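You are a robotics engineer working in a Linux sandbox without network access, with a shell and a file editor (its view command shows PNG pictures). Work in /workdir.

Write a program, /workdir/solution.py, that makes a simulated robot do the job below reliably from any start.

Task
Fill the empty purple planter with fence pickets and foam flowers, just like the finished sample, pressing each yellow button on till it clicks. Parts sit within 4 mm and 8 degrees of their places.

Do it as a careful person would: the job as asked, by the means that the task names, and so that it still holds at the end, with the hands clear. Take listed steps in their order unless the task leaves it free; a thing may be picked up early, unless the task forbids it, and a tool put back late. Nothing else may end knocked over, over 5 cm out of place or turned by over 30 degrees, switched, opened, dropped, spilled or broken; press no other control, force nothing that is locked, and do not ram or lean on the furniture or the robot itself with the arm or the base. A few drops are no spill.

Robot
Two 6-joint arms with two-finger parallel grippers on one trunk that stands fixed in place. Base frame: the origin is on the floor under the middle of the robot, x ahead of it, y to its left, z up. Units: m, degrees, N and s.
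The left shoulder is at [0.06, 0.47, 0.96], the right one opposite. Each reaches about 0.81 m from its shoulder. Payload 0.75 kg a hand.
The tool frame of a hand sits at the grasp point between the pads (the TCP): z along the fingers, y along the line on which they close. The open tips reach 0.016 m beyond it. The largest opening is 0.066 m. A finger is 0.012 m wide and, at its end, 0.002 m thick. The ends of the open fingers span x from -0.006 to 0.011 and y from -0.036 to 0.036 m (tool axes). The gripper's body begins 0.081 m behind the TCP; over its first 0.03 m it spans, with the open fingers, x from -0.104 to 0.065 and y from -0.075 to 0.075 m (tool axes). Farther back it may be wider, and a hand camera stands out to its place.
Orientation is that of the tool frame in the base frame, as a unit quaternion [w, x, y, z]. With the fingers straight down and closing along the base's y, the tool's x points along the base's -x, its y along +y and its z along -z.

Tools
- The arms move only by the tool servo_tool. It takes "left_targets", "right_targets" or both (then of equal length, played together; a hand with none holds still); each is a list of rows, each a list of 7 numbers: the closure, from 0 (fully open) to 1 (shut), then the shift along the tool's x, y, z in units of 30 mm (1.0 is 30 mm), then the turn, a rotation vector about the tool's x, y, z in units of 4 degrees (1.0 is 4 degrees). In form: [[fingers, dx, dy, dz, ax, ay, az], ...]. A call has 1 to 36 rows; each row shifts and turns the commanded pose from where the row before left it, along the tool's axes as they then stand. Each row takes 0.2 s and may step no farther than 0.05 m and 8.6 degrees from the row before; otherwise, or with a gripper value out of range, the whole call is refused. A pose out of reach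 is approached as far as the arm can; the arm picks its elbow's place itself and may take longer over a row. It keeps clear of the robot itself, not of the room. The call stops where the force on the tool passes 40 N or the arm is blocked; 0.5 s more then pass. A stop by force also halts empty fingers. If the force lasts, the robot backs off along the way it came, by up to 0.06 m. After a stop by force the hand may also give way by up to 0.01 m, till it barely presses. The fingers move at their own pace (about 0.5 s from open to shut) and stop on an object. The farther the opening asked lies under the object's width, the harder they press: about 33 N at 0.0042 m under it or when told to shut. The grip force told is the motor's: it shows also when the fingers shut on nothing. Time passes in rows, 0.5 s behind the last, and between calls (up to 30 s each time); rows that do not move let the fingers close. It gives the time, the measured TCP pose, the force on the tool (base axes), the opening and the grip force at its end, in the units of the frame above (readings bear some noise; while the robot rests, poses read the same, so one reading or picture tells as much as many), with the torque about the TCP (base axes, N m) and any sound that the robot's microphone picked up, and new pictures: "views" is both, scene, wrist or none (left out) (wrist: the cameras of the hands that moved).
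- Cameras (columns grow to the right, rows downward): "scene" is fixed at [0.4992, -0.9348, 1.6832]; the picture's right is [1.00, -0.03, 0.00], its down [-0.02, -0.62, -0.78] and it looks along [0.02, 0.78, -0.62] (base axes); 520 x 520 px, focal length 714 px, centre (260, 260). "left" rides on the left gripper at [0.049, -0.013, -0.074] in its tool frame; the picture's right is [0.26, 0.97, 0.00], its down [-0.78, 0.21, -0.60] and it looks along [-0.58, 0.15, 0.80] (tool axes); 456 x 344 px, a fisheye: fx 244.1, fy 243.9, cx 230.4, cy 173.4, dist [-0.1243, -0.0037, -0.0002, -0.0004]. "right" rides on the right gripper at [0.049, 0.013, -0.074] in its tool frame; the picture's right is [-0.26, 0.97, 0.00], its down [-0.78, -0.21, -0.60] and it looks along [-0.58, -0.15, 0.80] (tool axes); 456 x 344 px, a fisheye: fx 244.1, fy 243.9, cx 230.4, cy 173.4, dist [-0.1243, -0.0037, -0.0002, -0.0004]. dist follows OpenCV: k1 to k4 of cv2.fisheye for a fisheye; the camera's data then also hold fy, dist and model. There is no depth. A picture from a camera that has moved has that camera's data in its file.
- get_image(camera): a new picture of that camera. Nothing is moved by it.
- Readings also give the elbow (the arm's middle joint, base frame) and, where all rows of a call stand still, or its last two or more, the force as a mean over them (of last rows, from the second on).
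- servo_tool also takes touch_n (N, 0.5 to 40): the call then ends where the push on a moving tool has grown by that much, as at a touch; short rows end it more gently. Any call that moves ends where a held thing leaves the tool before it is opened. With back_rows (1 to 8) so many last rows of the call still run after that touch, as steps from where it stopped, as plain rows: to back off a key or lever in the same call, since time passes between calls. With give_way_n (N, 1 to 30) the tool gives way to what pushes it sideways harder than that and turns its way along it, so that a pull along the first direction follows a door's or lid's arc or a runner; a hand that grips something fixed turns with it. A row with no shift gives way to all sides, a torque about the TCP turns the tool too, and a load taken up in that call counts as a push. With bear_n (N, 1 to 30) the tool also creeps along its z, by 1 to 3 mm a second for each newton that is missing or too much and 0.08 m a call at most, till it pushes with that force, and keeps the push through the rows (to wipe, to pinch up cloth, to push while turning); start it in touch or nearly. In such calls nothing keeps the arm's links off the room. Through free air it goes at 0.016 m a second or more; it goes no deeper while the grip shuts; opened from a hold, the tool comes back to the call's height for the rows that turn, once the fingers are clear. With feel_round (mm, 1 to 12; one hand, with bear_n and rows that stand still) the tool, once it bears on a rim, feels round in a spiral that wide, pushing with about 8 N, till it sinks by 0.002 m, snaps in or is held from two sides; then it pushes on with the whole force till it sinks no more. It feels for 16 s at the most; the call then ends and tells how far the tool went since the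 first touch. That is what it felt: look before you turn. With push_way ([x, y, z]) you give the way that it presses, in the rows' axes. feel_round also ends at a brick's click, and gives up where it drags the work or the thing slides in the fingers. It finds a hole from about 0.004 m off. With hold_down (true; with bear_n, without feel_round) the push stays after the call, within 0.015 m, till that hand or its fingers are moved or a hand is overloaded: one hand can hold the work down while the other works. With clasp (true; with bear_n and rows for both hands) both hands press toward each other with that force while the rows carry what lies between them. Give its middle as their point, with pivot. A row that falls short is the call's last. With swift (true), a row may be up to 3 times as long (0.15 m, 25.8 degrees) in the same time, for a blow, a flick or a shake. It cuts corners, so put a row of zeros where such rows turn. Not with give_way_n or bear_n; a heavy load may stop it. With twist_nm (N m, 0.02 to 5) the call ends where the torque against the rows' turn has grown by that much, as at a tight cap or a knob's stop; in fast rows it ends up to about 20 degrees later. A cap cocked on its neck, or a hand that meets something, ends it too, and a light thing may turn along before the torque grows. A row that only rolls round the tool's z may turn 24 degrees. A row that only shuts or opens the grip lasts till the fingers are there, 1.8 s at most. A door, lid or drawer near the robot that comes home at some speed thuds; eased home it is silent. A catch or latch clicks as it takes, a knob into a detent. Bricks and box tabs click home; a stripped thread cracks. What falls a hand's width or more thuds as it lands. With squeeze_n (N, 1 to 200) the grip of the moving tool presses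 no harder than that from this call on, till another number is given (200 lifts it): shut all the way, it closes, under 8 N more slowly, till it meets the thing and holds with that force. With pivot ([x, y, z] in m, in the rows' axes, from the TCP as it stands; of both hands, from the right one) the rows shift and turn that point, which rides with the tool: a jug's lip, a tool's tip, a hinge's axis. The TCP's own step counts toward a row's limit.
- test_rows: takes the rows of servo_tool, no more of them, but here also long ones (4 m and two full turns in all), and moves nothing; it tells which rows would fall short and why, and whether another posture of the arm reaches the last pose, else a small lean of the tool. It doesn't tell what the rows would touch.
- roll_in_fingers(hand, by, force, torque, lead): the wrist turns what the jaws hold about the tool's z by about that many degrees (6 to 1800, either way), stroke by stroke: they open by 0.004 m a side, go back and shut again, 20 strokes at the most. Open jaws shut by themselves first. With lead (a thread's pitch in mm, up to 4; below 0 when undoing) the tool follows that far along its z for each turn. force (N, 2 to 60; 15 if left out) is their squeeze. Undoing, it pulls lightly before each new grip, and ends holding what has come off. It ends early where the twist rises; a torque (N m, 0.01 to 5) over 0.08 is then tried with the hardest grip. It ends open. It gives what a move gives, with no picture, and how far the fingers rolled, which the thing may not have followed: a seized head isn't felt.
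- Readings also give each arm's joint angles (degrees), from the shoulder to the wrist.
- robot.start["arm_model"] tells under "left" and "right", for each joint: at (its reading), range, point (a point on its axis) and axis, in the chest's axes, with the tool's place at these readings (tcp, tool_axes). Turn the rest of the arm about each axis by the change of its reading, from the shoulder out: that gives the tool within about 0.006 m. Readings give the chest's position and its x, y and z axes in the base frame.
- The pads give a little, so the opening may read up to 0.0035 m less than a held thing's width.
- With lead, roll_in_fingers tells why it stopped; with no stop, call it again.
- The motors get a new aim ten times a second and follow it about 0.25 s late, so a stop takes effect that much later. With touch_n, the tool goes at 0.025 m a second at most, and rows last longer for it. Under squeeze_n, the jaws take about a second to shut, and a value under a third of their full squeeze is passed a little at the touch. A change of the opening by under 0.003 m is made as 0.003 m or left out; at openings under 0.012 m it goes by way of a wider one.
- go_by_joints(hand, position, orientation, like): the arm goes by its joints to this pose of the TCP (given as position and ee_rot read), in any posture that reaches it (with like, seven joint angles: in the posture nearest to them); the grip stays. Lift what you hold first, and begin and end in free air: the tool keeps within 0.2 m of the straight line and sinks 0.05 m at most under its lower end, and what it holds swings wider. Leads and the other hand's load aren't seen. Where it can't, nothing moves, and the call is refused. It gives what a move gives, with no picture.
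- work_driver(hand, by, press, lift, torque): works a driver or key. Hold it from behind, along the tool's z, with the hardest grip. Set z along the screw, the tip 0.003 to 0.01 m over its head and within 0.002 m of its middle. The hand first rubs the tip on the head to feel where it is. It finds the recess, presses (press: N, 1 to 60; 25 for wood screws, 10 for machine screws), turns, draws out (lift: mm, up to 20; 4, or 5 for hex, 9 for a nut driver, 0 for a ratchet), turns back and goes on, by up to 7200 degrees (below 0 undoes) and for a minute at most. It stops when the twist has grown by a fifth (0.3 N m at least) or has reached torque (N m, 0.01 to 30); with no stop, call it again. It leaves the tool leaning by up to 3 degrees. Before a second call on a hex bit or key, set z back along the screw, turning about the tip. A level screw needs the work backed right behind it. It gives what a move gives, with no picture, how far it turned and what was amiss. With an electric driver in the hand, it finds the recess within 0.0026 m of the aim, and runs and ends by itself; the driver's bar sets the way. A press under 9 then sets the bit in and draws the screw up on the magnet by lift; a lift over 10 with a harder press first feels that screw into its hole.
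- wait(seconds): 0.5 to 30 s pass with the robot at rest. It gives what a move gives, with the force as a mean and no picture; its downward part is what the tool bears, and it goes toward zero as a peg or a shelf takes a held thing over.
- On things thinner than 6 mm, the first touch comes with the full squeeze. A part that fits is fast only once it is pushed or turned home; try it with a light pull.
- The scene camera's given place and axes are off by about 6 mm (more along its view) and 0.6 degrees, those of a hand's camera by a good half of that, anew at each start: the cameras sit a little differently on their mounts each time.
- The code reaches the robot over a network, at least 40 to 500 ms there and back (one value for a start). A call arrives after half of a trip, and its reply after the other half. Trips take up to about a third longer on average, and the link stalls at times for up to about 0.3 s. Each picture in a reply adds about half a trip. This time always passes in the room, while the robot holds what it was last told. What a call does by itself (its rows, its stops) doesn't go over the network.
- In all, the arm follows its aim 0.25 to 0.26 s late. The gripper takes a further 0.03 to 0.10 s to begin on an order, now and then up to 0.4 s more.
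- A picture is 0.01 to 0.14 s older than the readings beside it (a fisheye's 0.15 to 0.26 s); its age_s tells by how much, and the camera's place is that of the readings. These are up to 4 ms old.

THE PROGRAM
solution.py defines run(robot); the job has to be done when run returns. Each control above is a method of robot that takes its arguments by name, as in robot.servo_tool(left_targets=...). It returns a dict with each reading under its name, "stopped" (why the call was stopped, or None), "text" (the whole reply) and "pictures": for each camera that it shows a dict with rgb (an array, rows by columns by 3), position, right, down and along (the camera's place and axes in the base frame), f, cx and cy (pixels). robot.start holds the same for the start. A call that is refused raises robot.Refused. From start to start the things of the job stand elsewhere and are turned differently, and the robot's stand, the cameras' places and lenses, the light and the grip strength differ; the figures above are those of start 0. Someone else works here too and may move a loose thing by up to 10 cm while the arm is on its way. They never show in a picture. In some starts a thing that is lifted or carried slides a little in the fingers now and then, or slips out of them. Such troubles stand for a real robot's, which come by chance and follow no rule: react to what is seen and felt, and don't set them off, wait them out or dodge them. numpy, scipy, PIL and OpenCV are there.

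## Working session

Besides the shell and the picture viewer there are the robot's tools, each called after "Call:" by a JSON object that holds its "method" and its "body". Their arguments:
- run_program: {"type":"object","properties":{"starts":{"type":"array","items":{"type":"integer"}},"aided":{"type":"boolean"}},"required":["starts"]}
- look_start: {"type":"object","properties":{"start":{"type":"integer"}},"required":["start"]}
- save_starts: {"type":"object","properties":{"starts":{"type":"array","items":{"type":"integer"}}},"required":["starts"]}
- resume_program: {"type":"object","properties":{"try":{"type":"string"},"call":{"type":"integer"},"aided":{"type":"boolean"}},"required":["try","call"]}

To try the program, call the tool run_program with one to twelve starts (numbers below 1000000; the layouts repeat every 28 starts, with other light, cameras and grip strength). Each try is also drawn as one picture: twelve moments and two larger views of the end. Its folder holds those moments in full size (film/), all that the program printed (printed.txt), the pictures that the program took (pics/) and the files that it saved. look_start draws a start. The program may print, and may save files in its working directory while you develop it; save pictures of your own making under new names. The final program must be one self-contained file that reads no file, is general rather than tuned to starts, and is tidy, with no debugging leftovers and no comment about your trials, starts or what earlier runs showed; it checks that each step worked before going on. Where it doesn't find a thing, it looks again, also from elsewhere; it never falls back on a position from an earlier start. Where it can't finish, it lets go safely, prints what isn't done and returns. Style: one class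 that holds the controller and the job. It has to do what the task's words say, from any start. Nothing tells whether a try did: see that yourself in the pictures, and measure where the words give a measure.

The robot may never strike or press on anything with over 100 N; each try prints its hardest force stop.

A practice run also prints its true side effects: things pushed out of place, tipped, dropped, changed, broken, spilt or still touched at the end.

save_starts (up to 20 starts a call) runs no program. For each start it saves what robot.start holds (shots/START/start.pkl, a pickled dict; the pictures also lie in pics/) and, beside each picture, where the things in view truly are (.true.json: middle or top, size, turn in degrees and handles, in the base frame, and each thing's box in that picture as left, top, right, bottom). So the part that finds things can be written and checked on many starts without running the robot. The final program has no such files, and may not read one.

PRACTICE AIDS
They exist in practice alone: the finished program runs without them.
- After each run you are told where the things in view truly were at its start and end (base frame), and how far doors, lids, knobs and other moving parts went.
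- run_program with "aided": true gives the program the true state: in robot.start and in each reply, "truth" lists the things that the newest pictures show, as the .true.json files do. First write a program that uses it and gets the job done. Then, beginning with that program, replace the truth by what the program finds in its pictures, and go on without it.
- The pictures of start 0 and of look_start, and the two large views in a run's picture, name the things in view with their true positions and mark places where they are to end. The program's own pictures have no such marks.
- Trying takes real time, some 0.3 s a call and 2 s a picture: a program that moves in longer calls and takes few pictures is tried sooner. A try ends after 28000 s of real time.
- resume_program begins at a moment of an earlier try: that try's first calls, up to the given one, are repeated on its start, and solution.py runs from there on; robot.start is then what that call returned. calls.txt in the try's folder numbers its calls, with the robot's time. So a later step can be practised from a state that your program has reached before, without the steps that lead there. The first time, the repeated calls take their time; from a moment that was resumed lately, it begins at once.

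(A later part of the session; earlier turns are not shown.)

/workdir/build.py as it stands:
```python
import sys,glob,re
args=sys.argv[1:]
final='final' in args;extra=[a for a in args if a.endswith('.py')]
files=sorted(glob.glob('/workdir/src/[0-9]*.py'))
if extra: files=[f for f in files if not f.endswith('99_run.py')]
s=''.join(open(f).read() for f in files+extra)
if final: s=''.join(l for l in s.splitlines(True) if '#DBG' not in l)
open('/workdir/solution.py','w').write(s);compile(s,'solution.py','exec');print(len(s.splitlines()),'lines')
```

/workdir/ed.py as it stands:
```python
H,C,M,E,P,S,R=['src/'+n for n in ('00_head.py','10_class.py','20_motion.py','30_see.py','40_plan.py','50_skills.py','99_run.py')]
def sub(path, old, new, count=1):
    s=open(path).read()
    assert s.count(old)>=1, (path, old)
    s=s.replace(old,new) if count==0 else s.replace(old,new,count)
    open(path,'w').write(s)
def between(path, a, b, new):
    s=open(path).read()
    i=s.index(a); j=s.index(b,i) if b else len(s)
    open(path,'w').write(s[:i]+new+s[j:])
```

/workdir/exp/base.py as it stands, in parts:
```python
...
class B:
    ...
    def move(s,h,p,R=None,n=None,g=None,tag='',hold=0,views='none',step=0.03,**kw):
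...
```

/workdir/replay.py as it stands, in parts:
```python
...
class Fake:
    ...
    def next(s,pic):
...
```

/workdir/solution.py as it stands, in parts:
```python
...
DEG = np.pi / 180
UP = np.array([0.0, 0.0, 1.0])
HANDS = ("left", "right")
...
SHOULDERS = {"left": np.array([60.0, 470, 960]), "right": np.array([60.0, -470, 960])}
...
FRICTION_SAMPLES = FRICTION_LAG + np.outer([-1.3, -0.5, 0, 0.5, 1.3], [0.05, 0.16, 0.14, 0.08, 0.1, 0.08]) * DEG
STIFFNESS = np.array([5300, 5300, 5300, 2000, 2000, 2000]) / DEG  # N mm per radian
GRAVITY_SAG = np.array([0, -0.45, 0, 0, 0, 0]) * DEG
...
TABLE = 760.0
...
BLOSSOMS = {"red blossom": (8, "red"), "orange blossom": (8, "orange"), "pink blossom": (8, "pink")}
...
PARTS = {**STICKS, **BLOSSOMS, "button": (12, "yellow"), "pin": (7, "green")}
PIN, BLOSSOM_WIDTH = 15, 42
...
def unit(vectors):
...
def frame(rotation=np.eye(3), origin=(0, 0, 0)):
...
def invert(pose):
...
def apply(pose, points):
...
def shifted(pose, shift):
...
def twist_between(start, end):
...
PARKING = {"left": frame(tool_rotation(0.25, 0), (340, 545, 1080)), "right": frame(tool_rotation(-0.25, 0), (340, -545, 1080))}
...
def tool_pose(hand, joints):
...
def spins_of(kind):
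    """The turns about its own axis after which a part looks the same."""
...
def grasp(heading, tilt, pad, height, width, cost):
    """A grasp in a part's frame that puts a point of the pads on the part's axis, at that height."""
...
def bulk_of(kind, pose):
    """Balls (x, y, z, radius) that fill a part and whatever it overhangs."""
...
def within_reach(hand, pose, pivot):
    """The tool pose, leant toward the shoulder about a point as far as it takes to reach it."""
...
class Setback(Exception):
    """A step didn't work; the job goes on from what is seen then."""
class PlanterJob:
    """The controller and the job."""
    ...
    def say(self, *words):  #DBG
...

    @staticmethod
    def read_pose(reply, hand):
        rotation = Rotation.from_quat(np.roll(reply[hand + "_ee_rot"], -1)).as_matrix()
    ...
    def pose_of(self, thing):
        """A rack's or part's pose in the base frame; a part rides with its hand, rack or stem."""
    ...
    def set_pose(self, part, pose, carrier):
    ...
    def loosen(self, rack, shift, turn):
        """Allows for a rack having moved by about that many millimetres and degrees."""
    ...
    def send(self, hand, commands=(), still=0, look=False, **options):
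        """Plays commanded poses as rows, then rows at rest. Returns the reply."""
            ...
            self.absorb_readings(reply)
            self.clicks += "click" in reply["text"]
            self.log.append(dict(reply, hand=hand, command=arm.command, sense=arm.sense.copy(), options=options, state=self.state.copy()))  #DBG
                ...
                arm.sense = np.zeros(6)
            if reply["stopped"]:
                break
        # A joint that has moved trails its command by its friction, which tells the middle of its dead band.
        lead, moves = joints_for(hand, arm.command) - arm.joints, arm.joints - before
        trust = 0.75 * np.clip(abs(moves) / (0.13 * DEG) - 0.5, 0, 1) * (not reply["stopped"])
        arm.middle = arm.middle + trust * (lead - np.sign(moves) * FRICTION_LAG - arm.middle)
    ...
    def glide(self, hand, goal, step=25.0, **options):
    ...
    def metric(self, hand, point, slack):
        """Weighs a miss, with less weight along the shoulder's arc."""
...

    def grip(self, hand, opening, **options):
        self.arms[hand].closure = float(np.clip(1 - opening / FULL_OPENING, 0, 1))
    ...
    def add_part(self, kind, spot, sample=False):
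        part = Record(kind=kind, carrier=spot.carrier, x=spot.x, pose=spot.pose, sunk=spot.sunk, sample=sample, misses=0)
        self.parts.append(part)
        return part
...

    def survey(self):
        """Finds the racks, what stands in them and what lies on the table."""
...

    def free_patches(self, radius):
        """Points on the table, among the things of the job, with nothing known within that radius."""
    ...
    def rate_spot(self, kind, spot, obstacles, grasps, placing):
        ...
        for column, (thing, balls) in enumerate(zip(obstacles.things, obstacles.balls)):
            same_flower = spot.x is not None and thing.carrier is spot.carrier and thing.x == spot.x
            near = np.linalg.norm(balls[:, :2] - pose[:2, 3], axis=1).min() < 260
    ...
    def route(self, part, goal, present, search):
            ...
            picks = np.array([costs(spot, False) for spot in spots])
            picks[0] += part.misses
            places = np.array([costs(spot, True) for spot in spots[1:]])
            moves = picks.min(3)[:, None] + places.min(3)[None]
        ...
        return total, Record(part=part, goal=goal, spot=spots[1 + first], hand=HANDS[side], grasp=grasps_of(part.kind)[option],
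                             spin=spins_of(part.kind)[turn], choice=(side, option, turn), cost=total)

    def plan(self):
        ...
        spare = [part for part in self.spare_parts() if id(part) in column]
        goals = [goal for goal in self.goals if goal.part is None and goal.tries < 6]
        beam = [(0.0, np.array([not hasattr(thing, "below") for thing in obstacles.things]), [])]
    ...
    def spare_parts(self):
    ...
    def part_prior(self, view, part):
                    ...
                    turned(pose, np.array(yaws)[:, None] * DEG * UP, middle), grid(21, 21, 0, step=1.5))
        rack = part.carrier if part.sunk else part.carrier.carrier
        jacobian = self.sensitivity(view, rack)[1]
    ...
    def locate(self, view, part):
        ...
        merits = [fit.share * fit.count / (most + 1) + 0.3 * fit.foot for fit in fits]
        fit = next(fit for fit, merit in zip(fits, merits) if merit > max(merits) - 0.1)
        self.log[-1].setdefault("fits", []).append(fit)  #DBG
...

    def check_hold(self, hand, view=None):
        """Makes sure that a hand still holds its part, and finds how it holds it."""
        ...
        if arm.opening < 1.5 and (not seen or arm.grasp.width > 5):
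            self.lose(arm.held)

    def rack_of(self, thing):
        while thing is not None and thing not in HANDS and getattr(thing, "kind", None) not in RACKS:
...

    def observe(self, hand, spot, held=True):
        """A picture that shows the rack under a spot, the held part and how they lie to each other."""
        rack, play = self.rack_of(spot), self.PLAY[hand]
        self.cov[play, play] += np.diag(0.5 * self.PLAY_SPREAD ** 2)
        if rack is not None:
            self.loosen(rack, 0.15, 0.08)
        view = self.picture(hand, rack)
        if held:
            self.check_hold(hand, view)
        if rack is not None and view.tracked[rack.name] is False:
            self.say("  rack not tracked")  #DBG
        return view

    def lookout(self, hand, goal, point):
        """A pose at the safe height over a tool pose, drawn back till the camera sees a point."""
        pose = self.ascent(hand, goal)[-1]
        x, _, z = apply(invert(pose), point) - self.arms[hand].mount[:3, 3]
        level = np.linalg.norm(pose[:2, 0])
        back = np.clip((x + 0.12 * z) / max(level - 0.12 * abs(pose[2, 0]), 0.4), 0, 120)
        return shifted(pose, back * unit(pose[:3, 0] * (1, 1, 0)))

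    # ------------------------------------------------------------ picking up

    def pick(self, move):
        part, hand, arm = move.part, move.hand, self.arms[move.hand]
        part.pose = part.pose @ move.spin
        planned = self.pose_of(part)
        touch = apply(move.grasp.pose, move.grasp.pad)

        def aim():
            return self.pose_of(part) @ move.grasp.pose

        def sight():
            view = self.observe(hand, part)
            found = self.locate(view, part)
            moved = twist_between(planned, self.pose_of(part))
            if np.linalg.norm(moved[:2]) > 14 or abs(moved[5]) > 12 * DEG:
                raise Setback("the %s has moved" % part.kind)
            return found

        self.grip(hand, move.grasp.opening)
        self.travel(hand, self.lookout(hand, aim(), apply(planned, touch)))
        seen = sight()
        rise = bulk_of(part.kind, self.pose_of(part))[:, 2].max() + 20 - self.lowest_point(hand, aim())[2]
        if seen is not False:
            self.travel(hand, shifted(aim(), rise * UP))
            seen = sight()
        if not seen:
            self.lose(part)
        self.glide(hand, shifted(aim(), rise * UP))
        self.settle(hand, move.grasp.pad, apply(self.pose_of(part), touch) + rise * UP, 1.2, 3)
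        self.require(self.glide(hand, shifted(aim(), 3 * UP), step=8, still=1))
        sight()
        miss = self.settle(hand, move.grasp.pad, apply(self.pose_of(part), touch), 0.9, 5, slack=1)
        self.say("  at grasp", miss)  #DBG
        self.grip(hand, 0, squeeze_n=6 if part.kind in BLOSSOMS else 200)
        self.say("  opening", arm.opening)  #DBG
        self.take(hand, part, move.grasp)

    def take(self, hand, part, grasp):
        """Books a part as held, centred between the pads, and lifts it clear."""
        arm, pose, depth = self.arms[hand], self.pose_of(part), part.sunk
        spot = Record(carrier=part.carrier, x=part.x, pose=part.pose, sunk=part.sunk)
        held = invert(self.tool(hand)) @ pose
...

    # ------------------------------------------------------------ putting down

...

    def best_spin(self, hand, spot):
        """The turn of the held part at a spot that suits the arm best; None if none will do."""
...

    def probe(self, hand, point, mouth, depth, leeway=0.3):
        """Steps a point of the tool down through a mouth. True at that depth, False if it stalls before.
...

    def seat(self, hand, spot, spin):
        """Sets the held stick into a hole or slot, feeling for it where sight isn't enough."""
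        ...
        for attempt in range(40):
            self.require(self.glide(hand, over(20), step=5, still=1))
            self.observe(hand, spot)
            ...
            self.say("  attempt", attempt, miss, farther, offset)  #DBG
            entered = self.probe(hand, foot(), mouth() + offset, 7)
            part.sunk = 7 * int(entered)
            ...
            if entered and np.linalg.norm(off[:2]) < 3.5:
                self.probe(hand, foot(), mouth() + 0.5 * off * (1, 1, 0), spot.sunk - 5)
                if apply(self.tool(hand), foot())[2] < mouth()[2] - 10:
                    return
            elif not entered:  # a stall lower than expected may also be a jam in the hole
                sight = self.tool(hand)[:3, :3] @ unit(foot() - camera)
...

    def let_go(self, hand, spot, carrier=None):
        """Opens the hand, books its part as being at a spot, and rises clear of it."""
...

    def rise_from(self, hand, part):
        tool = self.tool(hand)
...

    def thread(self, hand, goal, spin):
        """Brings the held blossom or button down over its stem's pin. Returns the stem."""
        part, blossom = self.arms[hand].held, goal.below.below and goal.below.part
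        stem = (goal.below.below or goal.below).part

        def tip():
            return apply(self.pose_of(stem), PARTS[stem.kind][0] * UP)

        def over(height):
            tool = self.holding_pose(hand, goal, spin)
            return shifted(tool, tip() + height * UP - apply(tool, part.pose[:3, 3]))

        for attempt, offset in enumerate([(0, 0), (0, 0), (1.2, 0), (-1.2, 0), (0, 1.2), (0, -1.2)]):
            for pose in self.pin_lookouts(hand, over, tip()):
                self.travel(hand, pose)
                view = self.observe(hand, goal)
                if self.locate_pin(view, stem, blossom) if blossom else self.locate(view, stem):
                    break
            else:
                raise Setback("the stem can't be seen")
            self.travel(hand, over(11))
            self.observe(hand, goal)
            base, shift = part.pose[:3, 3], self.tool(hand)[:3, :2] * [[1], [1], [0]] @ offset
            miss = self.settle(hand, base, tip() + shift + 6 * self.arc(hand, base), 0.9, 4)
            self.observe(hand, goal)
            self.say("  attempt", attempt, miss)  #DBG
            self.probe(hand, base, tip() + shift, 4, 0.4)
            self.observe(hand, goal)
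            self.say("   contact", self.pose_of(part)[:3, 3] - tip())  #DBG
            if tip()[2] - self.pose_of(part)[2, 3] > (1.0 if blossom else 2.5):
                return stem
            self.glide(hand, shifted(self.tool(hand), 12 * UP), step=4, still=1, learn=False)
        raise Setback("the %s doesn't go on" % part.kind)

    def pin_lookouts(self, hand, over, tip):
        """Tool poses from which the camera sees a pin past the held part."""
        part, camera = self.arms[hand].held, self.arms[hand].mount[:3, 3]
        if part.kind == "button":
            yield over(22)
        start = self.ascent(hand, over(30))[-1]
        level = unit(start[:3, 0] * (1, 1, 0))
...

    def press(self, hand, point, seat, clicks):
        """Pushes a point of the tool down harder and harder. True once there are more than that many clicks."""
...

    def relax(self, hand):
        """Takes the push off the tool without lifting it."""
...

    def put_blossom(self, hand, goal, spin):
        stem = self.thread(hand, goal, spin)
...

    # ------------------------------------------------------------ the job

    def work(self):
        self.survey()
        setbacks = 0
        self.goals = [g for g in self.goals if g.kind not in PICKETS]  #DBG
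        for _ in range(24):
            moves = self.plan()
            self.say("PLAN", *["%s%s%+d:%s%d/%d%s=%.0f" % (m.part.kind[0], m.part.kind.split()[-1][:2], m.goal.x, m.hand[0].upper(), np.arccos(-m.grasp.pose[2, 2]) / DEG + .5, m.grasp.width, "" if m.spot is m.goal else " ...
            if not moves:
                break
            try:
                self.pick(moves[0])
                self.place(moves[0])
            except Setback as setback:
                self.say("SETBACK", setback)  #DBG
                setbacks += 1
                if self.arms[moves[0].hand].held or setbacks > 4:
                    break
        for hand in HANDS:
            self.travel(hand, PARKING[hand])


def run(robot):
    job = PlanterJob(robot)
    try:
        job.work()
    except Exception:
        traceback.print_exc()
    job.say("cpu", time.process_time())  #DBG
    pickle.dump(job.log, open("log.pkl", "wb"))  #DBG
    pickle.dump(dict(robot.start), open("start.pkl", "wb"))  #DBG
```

View /workdir/v/a.png

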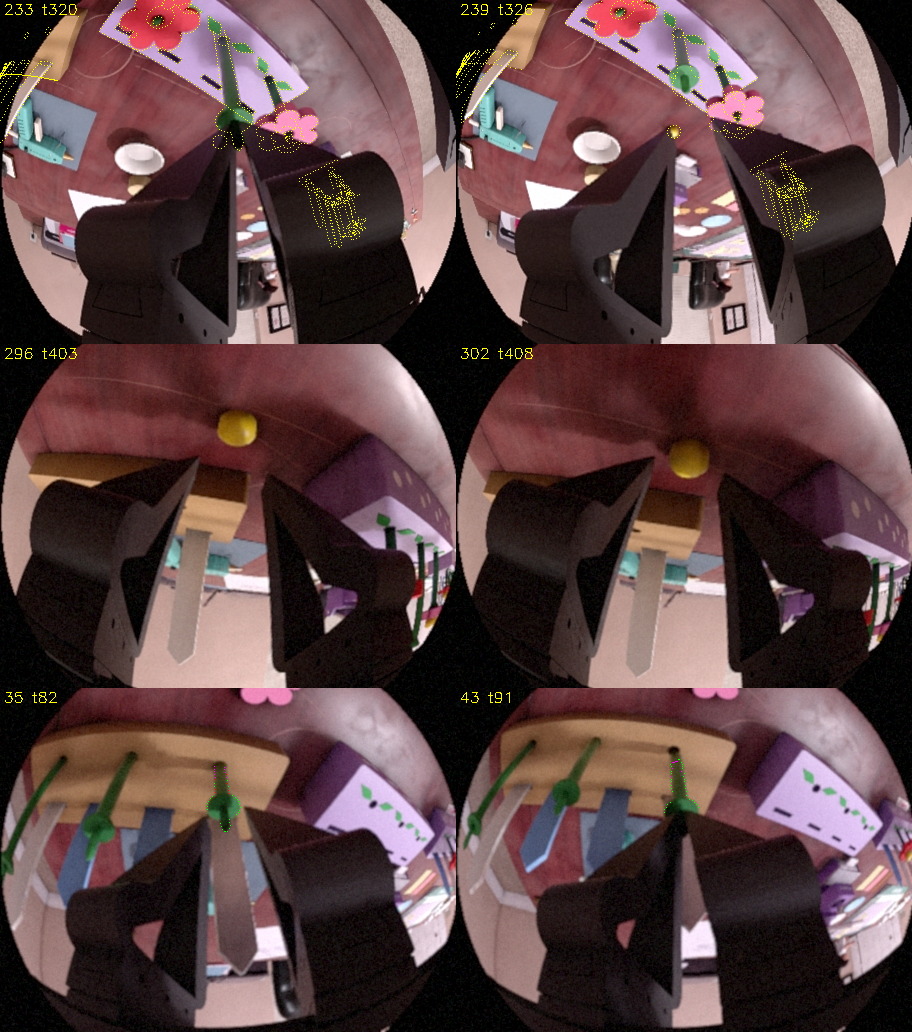

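```bash
cd /workdir && python3 - <<'EOF'
from ed import *
sub(H,'STIFFNESS = np.array([5300, 5300, 5300, 2000, 2000, 2000]) / DEG  # N mm per radian','SHOULDER_STIFFNESS = 5300 / DEG  # N mm per radian')
sub(M,'self.clicks += "click" in reply["text"]','self.clicks += "snap" in reply["text"] or "click" in reply["text"]')
sub(M,'''            if reply["stopped"]:
                break
''','''            if reply["stopped"]:
                if arm.held and "left the tool" in reply["stopped"]:
                    raise self.lose(arm.held)
                break
''')
sub(M,'''    def grip(''','''    def approach(self, hand, goal):
        """Goes to a tool pose, directly if that is nearly above or below the tool."""
        twist = twist_between(self.tool(hand), goal)
        if np.linalg.norm(twist[:2]) > 14 or np.linalg.norm(twist[3:]) > 12 * DEG:
            self.travel(hand, goal)
        else:
            self.require(self.glide(hand, goal, step=6, still=1))

    @staticmethod
    def require(reply):
        if reply["stopped"]:
            raise Setback("the arm was stopped: %s" % reply["stopped"])

    def relax(self, hand):
        """Takes the push off the tool without lifting it."""
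        arm = self.arms[hand]
        self.send(hand, [tool_pose(hand, arm.joints + arm.bias)], still=1)
        arm.sense = np.zeros(6)

    def grip(''')
between(S,'    @staticmethod\n    def require','    # ------------------------------------------------------------ putting','')
between(S,'    def relax(','    def put_blossom','')
sub(S,'rack = part.carrier if part.sunk else part.carrier.carrier','rack = self.rack_of(part)')
between(S,'        fit = next(fit for fit, merit','    def check_hold','''        least = 0.35 if part.carrier in HANDS else 0.42 if part.kind == "button" else 0.5
        fit = next((fit for fit, merit in zip(fits, merits) if merit > max(merits) - 0.1 and fit.share >= least), None)
        self.log[-1].setdefault("fits", []).append(fit or fits[0])  #DBG
        self.say("  locate", len(self.log) - 1, part.kind, "held" if part.carrier in HANDS else "", *["%s%.2f/%d/%.1f" % ("*" * (f is fit), f.share, f.count, f.foot) for f in fits], twist_between(self.pose_of(part), (fit or fits[0]).pose) * np.r_[1, 1, 1, [1 / DEG] * 3])  #DBG
        if fit is None or fit.count < 8:
            return None if fits[0].count < 8 else False
        self.set_pose(part, fit.pose, part.carrier)
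        if part.carrier in HANDS:
            self.arms[part.carrier].sighted = True
        return True

    def lose(self, part):
        """Gives up the belief in where a part is, and in what rides on it. Returns the setback."""
        self.say("LOST", part.kind)  #DBG
        for rider in [other for other in self.parts if other.carrier is part]:
            self.lose(rider)
        part.last_seen = self.pose_of(part)[:3, 3]
        if part.carrier in HANDS:
            self.arms[part.carrier].held = None
        for goal in self.goals:
            if goal.part is part:
                goal.part = None
        part.carrier, part.x, part.pose, part.sunk = None, None, None, 0
        return Setback("the %s is not where it should be" % part.kind)

''')
sub(S,'''            self.lose(arm.held)

    def rack_of''','''            raise self.lose(arm.held)

    def rack_of''')
between(S,'    def observe(','    def lookout','''    def observe(self, hand, spot, held=True):
        """A picture that shows the rack under a spot, the held part and how they lie to each other."""
        rack, play = self.rack_of(spot), self.PLAY[hand]
        self.cov[play, play] += np.diag(0.5 * self.PLAY_SPREAD ** 2)
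        if rack is not None:
            self.loosen(rack, 0.15, 0.08)
        view = self.picture(hand, rack)
        if held:
            self.check_hold(hand, view)
        if rack is not None and view.tracked[rack.name] is False:
            self.say("NOTE rack not tracked")  #DBG
        return view

    def sight_rack(self, hand, spot, pose):
        """Goes to the tool pose that a function gives and makes sure of the rack under a spot."""
        rack = self.rack_of(spot)
        for _ in range(3):
            aim = pose()
            self.travel(hand, aim)
            view = self.observe(hand, spot)
            if rack is not None and not view.tracked[rack.name]:
                self.find_rack(hand, rack)
            if np.linalg.norm(twist_between(aim, pose())[:2]) < 25:
                return view
        raise Setback("the %s keeps moving" % rack.name)

''')
between(S,'    def pick(','    # ------------------------------------------------------------ putting','''    def pick(self, move):
        part, hand, arm = move.part, move.hand, self.arms[move.hand]
        part.pose = part.pose @ move.spin
        planned = self.pose_of(part)
        touch = apply(move.grasp.pose, move.grasp.pad)

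        def aim():
            return self.pose_of(part) @ move.grasp.pose

        def sight(view):
            found = self.locate(view, part)
            moved = twist_between(planned, self.pose_of(part))
            if np.linalg.norm(moved[:2]) > 14 or abs(moved[5]) > 12 * DEG:
                raise Setback("the %s has moved" % part.kind, False)
            return found

        self.grip(hand, move.grasp.opening)
        seen = sight(self.sight_rack(hand, part, lambda: self.lookout(hand, aim(), apply(self.pose_of(part), touch))))
        rise = bulk_of(part.kind, self.pose_of(part))[:, 2].max() + 20 - self.lowest_point(hand, aim())[2]
        if seen is not False or part.sunk:
            self.travel(hand, shifted(aim(), rise * UP))
            seen = sight(self.observe(hand, part))
        if not seen:
            self.ghosts.append((part.kind, apply(planned, PARTS[part.kind][0] / 2 * UP)[:2]))
            raise self.lose(part)
        self.glide(hand, shifted(aim(), rise * UP))
        self.settle(hand, move.grasp.pad, apply(self.pose_of(part), touch) + rise * UP, 1.2, 3)
        self.require(self.glide(hand, shifted(aim(), 3 * UP), step=8, still=1))
        sight(self.observe(hand, part))
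        miss = self.settle(hand, move.grasp.pad, apply(self.pose_of(part), touch), 0.9, 5, slack=1)
        self.say("  at grasp", miss)  #DBG
        self.grip(hand, 0, squeeze_n=6 if part.kind in BLOSSOMS else 200)
        self.say("  opening", arm.opening)  #DBG
        self.take(hand, part, move.grasp)

    def take(self, hand, part, grasp):
        """Books a part as held, centred between the pads, and lifts it clear."""
        arm, pose, depth = self.arms[hand], self.pose_of(part), part.sunk
        touch = apply(grasp.pose, grasp.pad)
        between = apply(invert(self.tool(hand)) @ pose, touch) * (1, 0, 1)
        arm.held, arm.grasp, arm.sighted = part, grasp, False
        part.carrier, part.x, part.sunk = hand, None, 0
        part.pose = frame(grasp.pose[:3, :3].T, between - grasp.pose[:3, :3].T @ touch)
        if depth:  # straight along the hole
            self.glide(hand, shifted(self.tool(hand), (depth + 4) * unit(pose[:3, 2] + UP)), step=4)
        pose = shifted(self.tool(hand), 26 * UP)
        self.glide(hand, within_reach(hand, pose, (pose @ part.pose)[:3, 3]), step=8, still=1)
        self.check_hold(hand)

''')
between(S,'    def best_spin(','    def probe(','''    def best_spins(self, hand, spots):
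        """For each spot the cost and the turn of the held part that suits the arm best."""
        arm, obstacles = self.arms[hand], self.obstacles()
        option = Record(**{**vars(arm.grasp), "pose": invert(arm.held.pose)})
        present = np.array([not hasattr(thing, "below") for thing in obstacles.things])
        for spot in spots:
            rating = self.rate_spot(arm.held.kind, spot, obstacles, [option], False)
            costs = self.spot_costs(rating, present, lenient=True)[HANDS.index(hand), 0]
            self.say("  spin", np.argmin(costs), costs.min())  #DBG
            yield costs.min(), spins_of(arm.held.kind)[np.argmin(costs)]

''')
between(S,'    def probe(','    def seat(','''    def probe(self, hand, point, mouth, depth, leeway=0.3, firm=19):
        """Steps a point of the tool down through a mouth till it is at that depth, stalls or clicks.

        Just above the mouth it goes on only within the leeway of its way; only below it does it push firmly.
        Returns how deep the point has come."""
        arm, arc, clicks = self.arms[hand], self.arc(hand, point), self.clicks
        give = np.sum((mouth - SHOULDERS[hand])[:2] ** 2) / SHOULDER_STIFFNESS  # mm per newton
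        force, patience, middle = 0.0, 10, arm.middle
        for _ in range(45):
            here = apply(self.tool(hand), point)
            height, stalled = here[2] - mouth[2], force * give > 1.5
            if height < -depth or self.clicks > clicks:
                break
            if force > (firm if height < -1.2 else (5 + max(height, 0)) / max(give, 0.8)):
                break
            off = np.linalg.norm(self.metric(hand, point, 0) @ (here - mouth))
            if patience and not stalled and 0.9 < height < 4.5 and off > leeway:
                patience, step = patience - 1, 0
                reply = self.inch(hand, point, mouth + max(height, 2.5) * arc, 0.2)
            else:
                step = max(2, 3.5 * give) if stalled and height < -1.2 else 2 if height > -5 else 3
                beside = (arc - UP) * (max(height, 0) - step if stalled else max(height - step, -0.5))
                reply = self.inch(hand, point, mouth + (height - step) * UP + beside, 0.45)
            gained = here[2] - apply(self.tool(hand), point)[2]
            if step:
                force = max(step - gained, 0) / give + force * (gained < min(step / 2, 1.2))
            middle = arm.middle if force < 1 and height > 0 else middle
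            self.say("   probe", apply(self.tool(hand), point) - mouth, "off %.2f step %.1f force %.1f" % (np.linalg.norm(self.metric(hand, point, 0) @ (apply(self.tool(hand), point) - mouth)), step, force), arm.force)  #DBG
            if reply["stopped"]:
                break
        arm.middle = middle
        return mouth[2] - apply(self.tool(hand), point)[2]

''')
sub(S,'self.require(self.glide(hand, over(20), step=5, still=1))','self.approach(hand, over(20))')
sub(S,'mouth() + offset, 7)','mouth() + offset, 7) > 7')
sub(S,'''                self.probe(hand, foot(), mouth() + 0.5 * off * (1, 1, 0), spot.sunk - 5)
                if apply(self.tool(hand), foot())[2] < mouth()[2] - 10:
                    return
''','''                if self.probe(hand, foot(), mouth() + 0.5 * off * (1, 1, 0), spot.sunk - 5) > 10:
                    return
''')
between(S,'    def let_go(','    def rise_from','''    def let_go(self, hand, spot):
        """Opens the hand, books its part as being at a spot, and rises clear of it."""
        arm, part = self.arms[hand], self.arms[hand].held
        spins = self.spot_pose(spot) @ spins_of(part.kind)
        nearest = spins[np.argmax(np.einsum("nij,ij->n", spins[:, :3, :3], self.pose_of(part)[:3, :3]))]
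        self.relax(hand)
        arm.held = None
        self.grip(hand, arm.grasp.opening)
        self.book(part, spot, nearest)
        self.rise_from(hand, part)

    def book(self, part, spot, pose):
        """Notes that a part is at a spot; on a flower it rides with the stem."""
        part.x, part.sunk = spot.x, spot.sunk
        self.set_pose(part, pose, self.stem_under(spot) or spot.carrier)
        if hasattr(spot, "below"):
            spot.part = part

    @staticmethod
    def stem_under(spot):
        below = getattr(spot, "below", None)
        return below and (below.below or below).part

''')
between(S,'    def thread(','    def pin_lookouts','''    def thread(self, hand, goal, spin):
        """Lowers the held blossom onto its stem's pin, or presses the held button on till it clicks."""
        part, stem, clicks = self.arms[hand].held, self.stem_under(goal), self.clicks

        def tip():
            return apply(self.pose_of(stem), PARTS[stem.kind][0] * UP)

        def over(height):
            tool = self.holding_pose(hand, goal, spin)
            return shifted(tool, tip() + height * UP - apply(tool, part.pose[:3, 3]))

        for attempt, offset in enumerate([(0, 0), (0, 0), (1.4, 0), (-1.4, 0), (0, 1.2), (0, -1.2), (2.4, 0), (-2.4, 0)]):
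            for pose in self.pin_lookouts(hand, over, tip()):
                self.travel(hand, pose)
                view = self.observe(hand, goal)
                if self.locate_pin(view, stem, goal.below.part) if part.kind == "button" else self.locate(view, stem):
                    break
            else:
                raise self.lose(goal.below.part)
            self.travel(hand, over(11))
            self.observe(hand, goal)
            base, shift = part.pose[:3, 3], self.tool(hand)[:3, :2] * [[1], [1], [0]] @ offset
            miss = self.settle(hand, base, tip() + shift + 6 * self.arc(hand, base), 0.9, 4)
            self.observe(hand, goal)
            self.say("  attempt", attempt, miss)  #DBG
            depth = self.probe(hand, base, tip() + shift, 4, 0.4, firm=12)
            self.say("   contact", self.pose_of(part)[:3, 3] - tip())  #DBG
            if depth > 2.5:  # on the pin: the rest of the way sets the stem upright
                upright = apply(self.spot_pose(goal), (0, 0, 0)) * (1, 1, 0) + tip() * UP
                if part.kind in BLOSSOMS and self.probe(hand, base, upright, PIN - 3, firm=10) > 7:
                    return
                if part.kind == "button":
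                    if self.clicks == clicks:
                        self.probe(hand, base, upright, 12, firm=32)
                    if self.clicks > clicks:
                        self.relax(hand)
                        self.observe(hand, goal)
                        seat = self.spot_pose(goal)[:3, 3] * (1, 1, 0) + self.pose_of(part)[:3, 3] * UP
                        miss = self.settle(hand, part.pose[:3, 3], seat, 1.0, 4, slack=0.5)
                        self.say("  upright", miss)  #DBG
                        return
            self.glide(hand, shifted(self.tool(hand), (depth + 8) * UP), step=4, still=1, learn=False)
        raise Setback("the %s doesn't go on" % part.kind)

''')
sub(S,'apply(self.spot_pose(goal), (0, 0, 0)) * (1, 1, 0)','self.spot_pose(goal)[:3, 3] * (1, 1, 0)')
between(S,'    def press(',None,'''    def place(self, hand, spot):
        """Puts the held part at a spot and checks that it stays there."""
        part = self.arms[hand].held

        def spin():
            (cost, turn), = self.best_spins(hand, [spot])
            if cost > 90:
                raise Setback("the hand has no room", False)
            return turn

        self.sight_rack(hand, spot, lambda: self.lookout(hand, self.holding_pose(hand, spot, spin()),
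                                                         apply(self.spot_pose(spot), spot.sunk * UP)))
        (self.lay_down if spot.carrier is None else self.seat if spot.sunk else self.thread)(hand, spot, spin())
        self.let_go(hand, spot)
        if not self.locate(self.observe(hand, spot), part) and not (part.kind == "button" and spot.carrier):
            if not any(self.locate(self.look_at(hand, self.pose_of(part)[:3, 3], turn), part) for turn in (0, 45, -45)):
                raise self.lose(part)

    def lay_down(self, hand, spot, spin):
        self.travel(hand, shifted(self.holding_pose(hand, spot, spin), 12 * UP))
        self.observe(hand, spot)
        self.glide(hand, shifted(self.holding_pose(hand, spot, spin), 1.5 * UP), step=4, still=1)

    def stow(self, hand):
        """Puts a part that can't go to its goal wherever there is room for it."""
        kind = self.arms[hand].held.kind
        spots = [spot for spot in self.relay_spots(kind) if self.is_free(spot)]
        costs = [cost + 12 * (spot.carrier is None) for spot, (cost, _) in zip(spots, self.best_spins(hand, spots))]
        for index in np.argsort(costs)[:4]:
            try:
                return self.place(hand, spots[index])
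            except Setback:
                if self.arms[hand].held is None:
                    return
        raise RuntimeError("there is no room to put the %s down" % kind)
''')
sub(P,'''    def free_patches(''','''    def is_free(self, spot):
        return spot.carrier is None or not any(part.carrier is spot.carrier and part.x == spot.x for part in self.parts)

    def free_patches(''')
sub(P,'            picks[0] += part.misses\n','''            for side, option in part.failures:
                picks[:, side, option] += 3
''')
sub(P,'choice=(side, option, turn)','choice=(side, option)')
sub(P,'same_flower = spot.x is not None and thing.carrier is spot.carrier and thing.x == spot.x','same_flower = spot.x is not None and self.rack_of(thing) is self.rack_of(spot) and thing.x == spot.x')
sub(E,'sample=sample, misses=0)','sample=sample,\n                      failures=[], searches=0, last_seen=None)')
sub(E,'''    def survey(self):''','''    def find_rack(self, hand, rack):
        """Looks for a rack that has gone out of sight, from ever farther places."""
        middle = self.pose_of(rack)[:3, 3]
        for shift, turn in (((0, 0), 0), ((0, 0), 45), ((-60, 70), 0), ((-60, -70), 0), ((70, 0), -30)):
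            if self.look_at(hand, middle + (*shift, 0), turn, rack, 265).tracked[rack.name]:
                return
        self.travel(hand, PARKING[hand])
        if not self.picture("scene", rack).tracked[rack.name]:
            raise Setback("the %s can't be seen" % rack.name)

    def search(self, part):
        """Looks for a lost part around where it was last seen, and then everywhere."""
        if part.searches == 0 and part.last_seen is not None:
            point, hand = part.last_seen * (1, 1, 0) + TABLE * UP, HANDS[int(part.last_seen[1] < 0)]
            views = [self.look_at(hand, point + (x, y, 0), turn) for x, y, turn in ((0, 40, 35), (0, -40, -35), (-60, 0, 0))]
        else:
            views = self.tour([], (0, 35, -35)[part.searches % 3])
            self.ghosts = self.ghosts if part.searches < 2 else []
        part.searches += 1
        spots = self.find_on_table(views, part.kind, 3)
        spots += [goal for goal in self.goals if goal.kind == part.kind and goal.part is None
                  and (goal.below.part if goal.below else self.is_free(goal))]
        spots += [spot for spot in self.relay_spots(part.kind) if spot.carrier is not None and self.is_free(spot)]
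        scores = [self.evidence(views, part.kind, self.spot_pose(spot), spot.sunk) for spot in spots]
        self.say("search", part.kind, *["%d,%d,%d:%d" % (*self.spot_pose(s)[:3, 3], v) for s, v in zip(spots, scores)])  #DBG
        if spots and max(scores) > 4:
            spot = spots[np.argmax(scores)]
            self.book(part, spot, self.spot_pose(spot))
            if hasattr(spot, "below") and not spot.sunk:  # it has only fallen onto the pin
                spot.part = None
            part.searches = 0
            for view in views:
                self.locate(view, part)

    def survey(self):''')
open(R,'w').write('''
    # ------------------------------------------------------------ the job

    def carry_out(self, move):
        """Makes one move; after a setback the hand ends up empty and clear."""
        hand = move.hand
        try:
            self.pick(move)
            self.place(hand, move.spot)
        except Setback as setback:
            self.say("SETBACK", setback.args[0])  #DBG
            move.goal.tries += 1
            if setback.args[1:] != (False,):
                move.part.failures.append(move.choice)
            if self.arms[hand].held:
                self.stow(hand)

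    def work(self):
        self.survey()
        for _ in range(60):
            try:
                for part in self.spare_parts():
                    while part.pose is None and part.searches < 4:
                        self.search(part)
                moves = self.plan()
                self.say("PLAN", *["%s%s%+d:%s%d/%d%s=%.0f" % (m.part.kind[0], m.part.kind.split()[-1][:2], m.goal.x, m.hand[0].upper(), np.arccos(-m.grasp.pose[2, 2]) / DEG + .5, m.grasp.width, "" if m.spot is m.goal else ">" + (m.spot.carrier.name[0] + "%+d" % m.spot.x if m.spot.carrier else "T"), m.cost) for m in moves])  #DBG
                if not moves:
                    break
                self.carry_out(moves[0])
            except Setback:
                continue

    def finish(self):
        """Lets go of whatever is still held, takes the hands clear and tells what isn't done."""
        for hand in sorted(HANDS, key=lambda hand: self.arms[hand].parked):
            self.travel(hand, PARKING[hand])
        for goal in self.goals:
            if goal.part is None:
                print("Not done: the %s at %+d mm along the planter." % (goal.kind, goal.x))


def run(robot):
    job = PlanterJob(robot)
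    try:
        job.work()
        job.finish()
    except Exception:
        traceback.print_exc()
    job.say("cpu", time.process_time())  #DBG
    pickle.dump(job.log, open("log.pkl", "wb"))  #DBG
    pickle.dump(dict(robot.start), open("start.pkl", "wb"))  #DBG
''')
sub(P,'goal.tries < 6','goal.tries < 8')
EOF
python3 build.py && python3 -c "
import ast,sys
ast.parse(open('solution.py').read())"; python3 -m pyflakes solution.py 2>/dev/null | head
```

```text
1897 lines
```

Call:
{"method": "run_program", "body": {"starts": [4,8,12,21], "aided": true}}

```text
start 4: the program ran to its end; ended at 804 s after 613 calls; force stops 0; side effects: none; picture: runs/021_start4/film.png
truly, at the start (base frame, m): doll planter middle [0.386, 0.08, 0.778], turned -95.0 degrees; short fence picket middle [0.481, -0.157, 0.816], turned -83.0 degrees; tall fence picket middle [0.485, -0.202, 0.828], turned -83.0 degrees; tall fence picket middle [0.469, -0.068, 0.828], turned -83.0 degrees; short fence picket middle [0.475, -0.113, 0.816], turned -83.0 degrees; medium flower stem middle [0.439, -0.14, 0.81], turned -83.0 degrees; foam blossom middle [0.281, 0.08, 0.764], turned 162.0 degrees; tall flower stem middle [0.446, -0.194, 0.823], turned -83.0 degrees; foam blossom middle [0.438, 0.245, 0.764], turned 155.0 degrees; short flower stem middle [0.433, -0.085, 0.799], turned -83.0 degrees; foam blossom middle [0.239, 0.204, 0.764], turned 71.0 degrees; flower button middle [0.311, -0.043, 0.766], turned -44.0 degrees; flower button middle [0.499, 0.181, 0.766], turned 103.0 degrees; flower button middle [0.371, -0.066, 0.766], turned 89.0 degrees; stick holder middle [0.461, -0.137, 0.771], turned -83.0 degrees; sample planter middle [0.437, 0.4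, 0.829], turned -97.0 degrees
truly, at the end (base frame, m): doll planter middle [0.386, 0.081, 0.778], turned -95.0 degrees; short fence picket middle [0.404, 0.011, 0.822], turned 85.0 degrees; tall fence picket middle [0.408, 0.056, 0.834], turned -96.0 degrees; tall fence picket middle [0.412, 0.101, 0.834], turned -95.0 degrees; short fence picket middle [0.414, 0.145, 0.822], turned -95.0 degrees; medium flower stem middle [0.379, 0.136, 0.819], turned -20.0 degrees; foam blossom middle [0.379, 0.136, 0.856], turned -155.0 degrees; tall flower stem middle [0.372, 0.082, 0.832], turned -33.0 degrees; foam blossom middle [0.37, 0.082, 0.881], turned -154.0 degrees; short flower stem middle [0.369, 0.027, 0.808], turned -109.0 degrees; foam blossom middle [0.369, 0.028, 0.834], turned -152.0 degrees; flower button middle [0.379, 0.136, 0.866], turned 8.0 degrees; flower button middle [0.37, 0.082, 0.891], turned -13.0 degrees; flower button middle [0.369, 0.027, 0.844], turned 85.0 degrees; sample planter middle [0.437, 0.4, 0.829], turned -97.0 degrees; foam strip middle [0.583, 0.52, 0.761], turned -95.0 degrees
truly, parts that move: glue gun trigger slides from 0 (shut) to 10 (open) mm: -0 at the start, -0 to -0 on the way, -0 at the end; punch lever turns from 0 (shut) to 20 (open) degrees: -0 at the start, -0 to -0 on the way, -0 at the end; punch ram slides from 0 (shut) to 22 (open) mm: 22 at the start, 22 to 22 on the way, 22 at the end; punch catch drawer slides from 0 (shut) to 62 (open) mm: 0 at the start, 0 to 0 on the way, 0 at the end; glue gun switch slides from 0 (shut) to 9 (open) mm: 0 at the start, 0 to 0 on the way, 0 at the end; right desk drawer slides from 0 (shut) to 320 (open) mm: 0 at the start, 0 to 0 on the way, 0 at the end

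start 8: the program ran to its end; ended at 1891 s after 1280 calls; force stops 2, the hardest at 63 N; side effects: fb button on the floor; punch was pushed out of place; picture: runs/021_start8/film.png
truly, at the start (base frame, m): doll planter middle [0.453, 0.09, 0.778], turned -96.0 degrees; short fence picket middle [0.488, -0.153, 0.816], turned -90.0 degrees; tall fence picket middle [0.487, -0.198, 0.828], turned -90.0 degrees; tall fence picket middle [0.487, -0.063, 0.828], turned -90.0 degrees; short fence picket middle [0.488, -0.108, 0.816], turned -90.0 degrees; medium flower stem middle [0.449, -0.131, 0.81], turned -90.0 degrees; foam blossom middle [0.383, -0.064, 0.764], turned 137.0 degrees; tall flower stem middle [0.449, -0.186, 0.823], turned -90.0 degrees; foam blossom middle [0.287, 0.085, 0.764], turned -50.0 degrees; short flower stem middle [0.449, -0.076, 0.799], turned -90.0 degrees; foam blossom middle [0.289, 0.239, 0.764], turned 29.0 degrees; flower button middle [0.289, 0.01, 0.766], turned -51.0 degrees; flower button middle [0.284, -0.132, 0.766], turned -155.0 degrees; flower button middle [0.294, -0.035, 0.766], turned 147.0 degrees; stick holder middle [0.471, -0.131, 0.771], turned -90.0 degrees; sample planter middle [0.405, 0.299, 0.829], turned -76.0 degrees
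truly, at the end (base frame, m): doll planter middle [0.444, 0.088, 0.778], turned -103.0 degrees; short fence picket middle [0.467, -0.155, 0.816], turned -100.0 degrees; tall fence picket middle [0.394, -0.067, 0.77], turned -108.0 degrees; tall fence picket middle [0.471, 0.105, 0.834], turned -103.0 degrees; short fence picket middle [0.329, -0.022, 0.762], turned -91.0 degrees; medium flower stem middle [0.443, 0.144, 0.819], turned -28.0 degrees; foam blossom middle [0.443, 0.144, 0.856], turned -167.0 degrees; tall flower stem middle [0.432, 0.091, 0.832], turned -28.0 degrees; foam blossom middle [0.431, 0.091, 0.881], turned -43.0 degrees; short flower stem middle [0.42, 0.037, 0.808], turned -41.0 degrees; foam blossom middle [0.514, 0.059, 0.764], turned 141.0 degrees; flower button middle [0.432, 0.091, 0.891], turned -53.0 degrees; flower button middle [0.443, 0.144, 0.866], turned 175.0 degrees; sample planter middle [0.315, 0.431, 0.829], turned -58.0 degrees; foam strip middle [0.583, 0.52, 0.761], turned -95.0 degrees; foam strip middle [0.579, 0.465, 0.761], turned -91.0 degrees
truly, parts that move: glue gun trigger slides from 0 (shut) to 10 (open) mm: -0 at the start, -0 to -0 on the way, -0 at the end; punch lever turns from 0 (shut) to 20 (open) degrees: -0 at the start, -0 to -0 on the way, -0 at the end; punch ram slides from 0 (shut) to 22 (open) mm: 22 at the start, 22 to 22 on the way, 22 at the end; punch catch drawer slides from 0 (shut) to 62 (open) mm: 0 at the start, 0 to 0 on the way, 0 at the end; glue gun switch slides from 0 (shut) to 9 (open) mm: 0 at the start, 0 to 0 on the way, 0 at the end; right desk drawer slides from 0 (shut) to 320 (open) mm: 0 at the start, 0 to 0 on the way, 0 at the end
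Not done: the short picket at -67 mm along the planter.
Not done: the tall picket at +22 mm along the planter.
Not done: the short picket at +67 mm along the planter.
Not done: the red blossom at +55 mm along the planter.
Not done: the button at +55 mm along the planter.

start 12: the program ran to its end; ended at 902 s after 675 calls; force stops 0; side effects: none; picture: runs/021_start12/film.png
truly, at the start (base frame, m): doll planter middle [0.437, 0.104, 0.778], turned -90.0 degrees; short fence picket middle [0.474, -0.144, 0.816], turned -82.0 degrees; tall fence picket middle [0.479, -0.189, 0.828], turned -82.0 degrees; tall fence picket middle [0.461, -0.055, 0.828], turned -82.0 degrees; short fence picket middle [0.468, -0.1, 0.816], turned -82.0 degrees; medium flower stem middle [0.433, -0.127, 0.81], turned -82.0 degrees; foam blossom middle [0.342, 0.163, 0.764], turned 1.0 degrees; tall flower stem middle [0.44, -0.182, 0.823], turned -82.0 degrees; foam blossom middle [0.361, 0.091, 0.764], turned -2.0 degrees; short flower stem middle [0.425, -0.073, 0.799], turned -82.0 degrees; foam blossom middle [0.265, 0.152, 0.764], turned 97.0 degrees; flower button middle [0.306, -0.015, 0.766], turned -144.0 degrees; flower button middle [0.309, 0.083, 0.766], turned -98.0 degrees; flower button middle [0.351, -0.113, 0.766], turned 90.0 degrees; stick holder middle [0.454, -0.124, 0.771], turned -82.0 degrees; sample planter middle [0.419, 0.396, 0.829], turned -73.0 degrees
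truly, at the end (base frame, m): doll planter middle [0.437, 0.105, 0.778], turned -89.0 degrees; short fence picket middle [0.459, 0.173, 0.822], turned -89.0 degrees; tall fence picket middle [0.463, 0.083, 0.834], turned -89.0 degrees; tall fence picket middle [0.46, 0.128, 0.834], turned -89.0 degrees; short fence picket middle [0.463, 0.038, 0.822], turned -89.0 degrees; foam blossom middle [0.425, 0.16, 0.856], turned -29.0 degrees; foam blossom middle [0.425, 0.104, 0.881], turned -28.0 degrees; short flower stem middle [0.426, 0.049, 0.808], turned -74.0 degrees; foam blossom middle [0.426, 0.05, 0.834], turned 91.0 degrees; flower button middle [0.425, 0.104, 0.891], turned -127.0 degrees; flower button middle [0.424, 0.159, 0.866], turned -78.0 degrees; flower button middle [0.426, 0.049, 0.844], turned 137.0 degrees; sample planter middle [0.419, 0.396, 0.829], turned -73.0 degrees; foam strip middle [0.579, 0.465, 0.761], turned -91.0 degrees; foam strip middle [0.575, 0.41, 0.761], turned -87.0 degrees
truly, parts that move: glue gun trigger slides from 0 (shut) to 10 (open) mm: -0 at the start, -0 to -0 on the way, -0 at the end; punch lever turns from 0 (shut) to 20 (open) degrees: -0 at the start, -0 to -0 on the way, -0 at the end; punch ram slides from 0 (shut) to 22 (open) mm: 22 at the start, 22 to 22 on the way, 22 at the end; punch catch drawer slides from 0 (shut) to 62 (open) mm: 0 at the start, 0 to 0 on the way, 0 at the end; right desk drawer slides from 0 (shut) to 320 (open) mm: 0 at the start, 0 to 0 on the way, 0 at the end

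start 21: the program ran to its end; ended at 1263 s after 896 calls; force stops 0; side effects: none; picture: runs/021_start21/film.png
truly, at the start (base frame, m): doll planter middle [0.433, 0.089, 0.778], turned -87.0 degrees; short fence picket middle [0.466, -0.148, 0.816], turned -96.0 degrees; tall fence picket middle [0.46, -0.192, 0.828], turned -96.0 degrees; tall fence picket middle [0.474, -0.058, 0.828], turned -96.0 degrees; short fence picket middle [0.47, -0.103, 0.816], turned -96.0 degrees; medium flower stem middle [0.429, -0.121, 0.81], turned -96.0 degrees; foam blossom middle [0.293, -0.054, 0.764], turned 168.0 degrees; tall flower stem middle [0.424, -0.176, 0.823], turned -96.0 degrees; foam blossom middle [0.318, 0.331, 0.764], turned -165.0 degrees; short flower stem middle [0.435, -0.067, 0.799], turned -96.0 degrees; foam blossom middle [0.297, 0.242, 0.764], turned 45.0 degrees; flower button middle [0.361, -0.051, 0.766], turned 18.0 degrees; flower button middle [0.347, 0.161, 0.766], turned 148.0 degrees; flower button middle [0.346, -0.106, 0.766], turned 35.0 degrees; stick holder middle [0.451, -0.124, 0.771], turned -96.0 degrees; sample planter middle [0.457, 0.316, 0.829], turned -95.0 degrees
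truly, at the end (base frame, m): doll planter middle [0.433, 0.089, 0.778], turned -87.0 degrees; short fence picket middle [0.453, 0.158, 0.822], turned 93.0 degrees; tall fence picket middle [0.456, 0.068, 0.834], turned -87.0 degrees; tall fence picket middle [0.458, 0.113, 0.834], turned -87.0 degrees; short fence picket middle [0.461, 0.023, 0.822], turned -87.0 degrees; medium flower stem middle [0.417, 0.144, 0.819], turned -125.0 degrees; foam blossom middle [0.417, 0.143, 0.856], turned -147.0 degrees; tall flower stem middle [0.42, 0.089, 0.832], turned -28.0 degrees; foam blossom middle [0.421, 0.089, 0.881], turned -89.0 degrees; short flower stem middle [0.424, 0.034, 0.808], turned -102.0 degrees; foam blossom middle [0.424, 0.034, 0.834], turned -25.0 degrees; flower button middle [0.42, 0.089, 0.891], turned 28.0 degrees; flower button middle [0.424, 0.034, 0.844], turned 131.0 degrees; flower button middle [0.417, 0.144, 0.866], turned 49.0 degrees; sample planter middle [0.457, 0.316, 0.829], turned -95.0 degrees; foam strip middle [0.583, 0.52, 0.761], turned -95.0 degrees
truly, parts that move: glue gun trigger slides from 0 (shut) to 10 (open) mm: -0 at the start, -0 to -0 on the way, -0 at the end; punch lever turns from 0 (shut) to 20 (open) degrees: -0 at the start, -0 to -0 on the way, -0 at the end; punch ram slides from 0 (shut) to 22 (open) mm: 22 at the start, 22 to 22 on the way, 22 at the end; punch catch drawer slides from 0 (shut) to 62 (open) mm: 0 at the start, 0 to 0 on the way, 0 at the end; right desk drawer slides from 0 (shut) to 320 (open) mm: 0 at the start, 0 to 0 on the way, 0 at the end
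```

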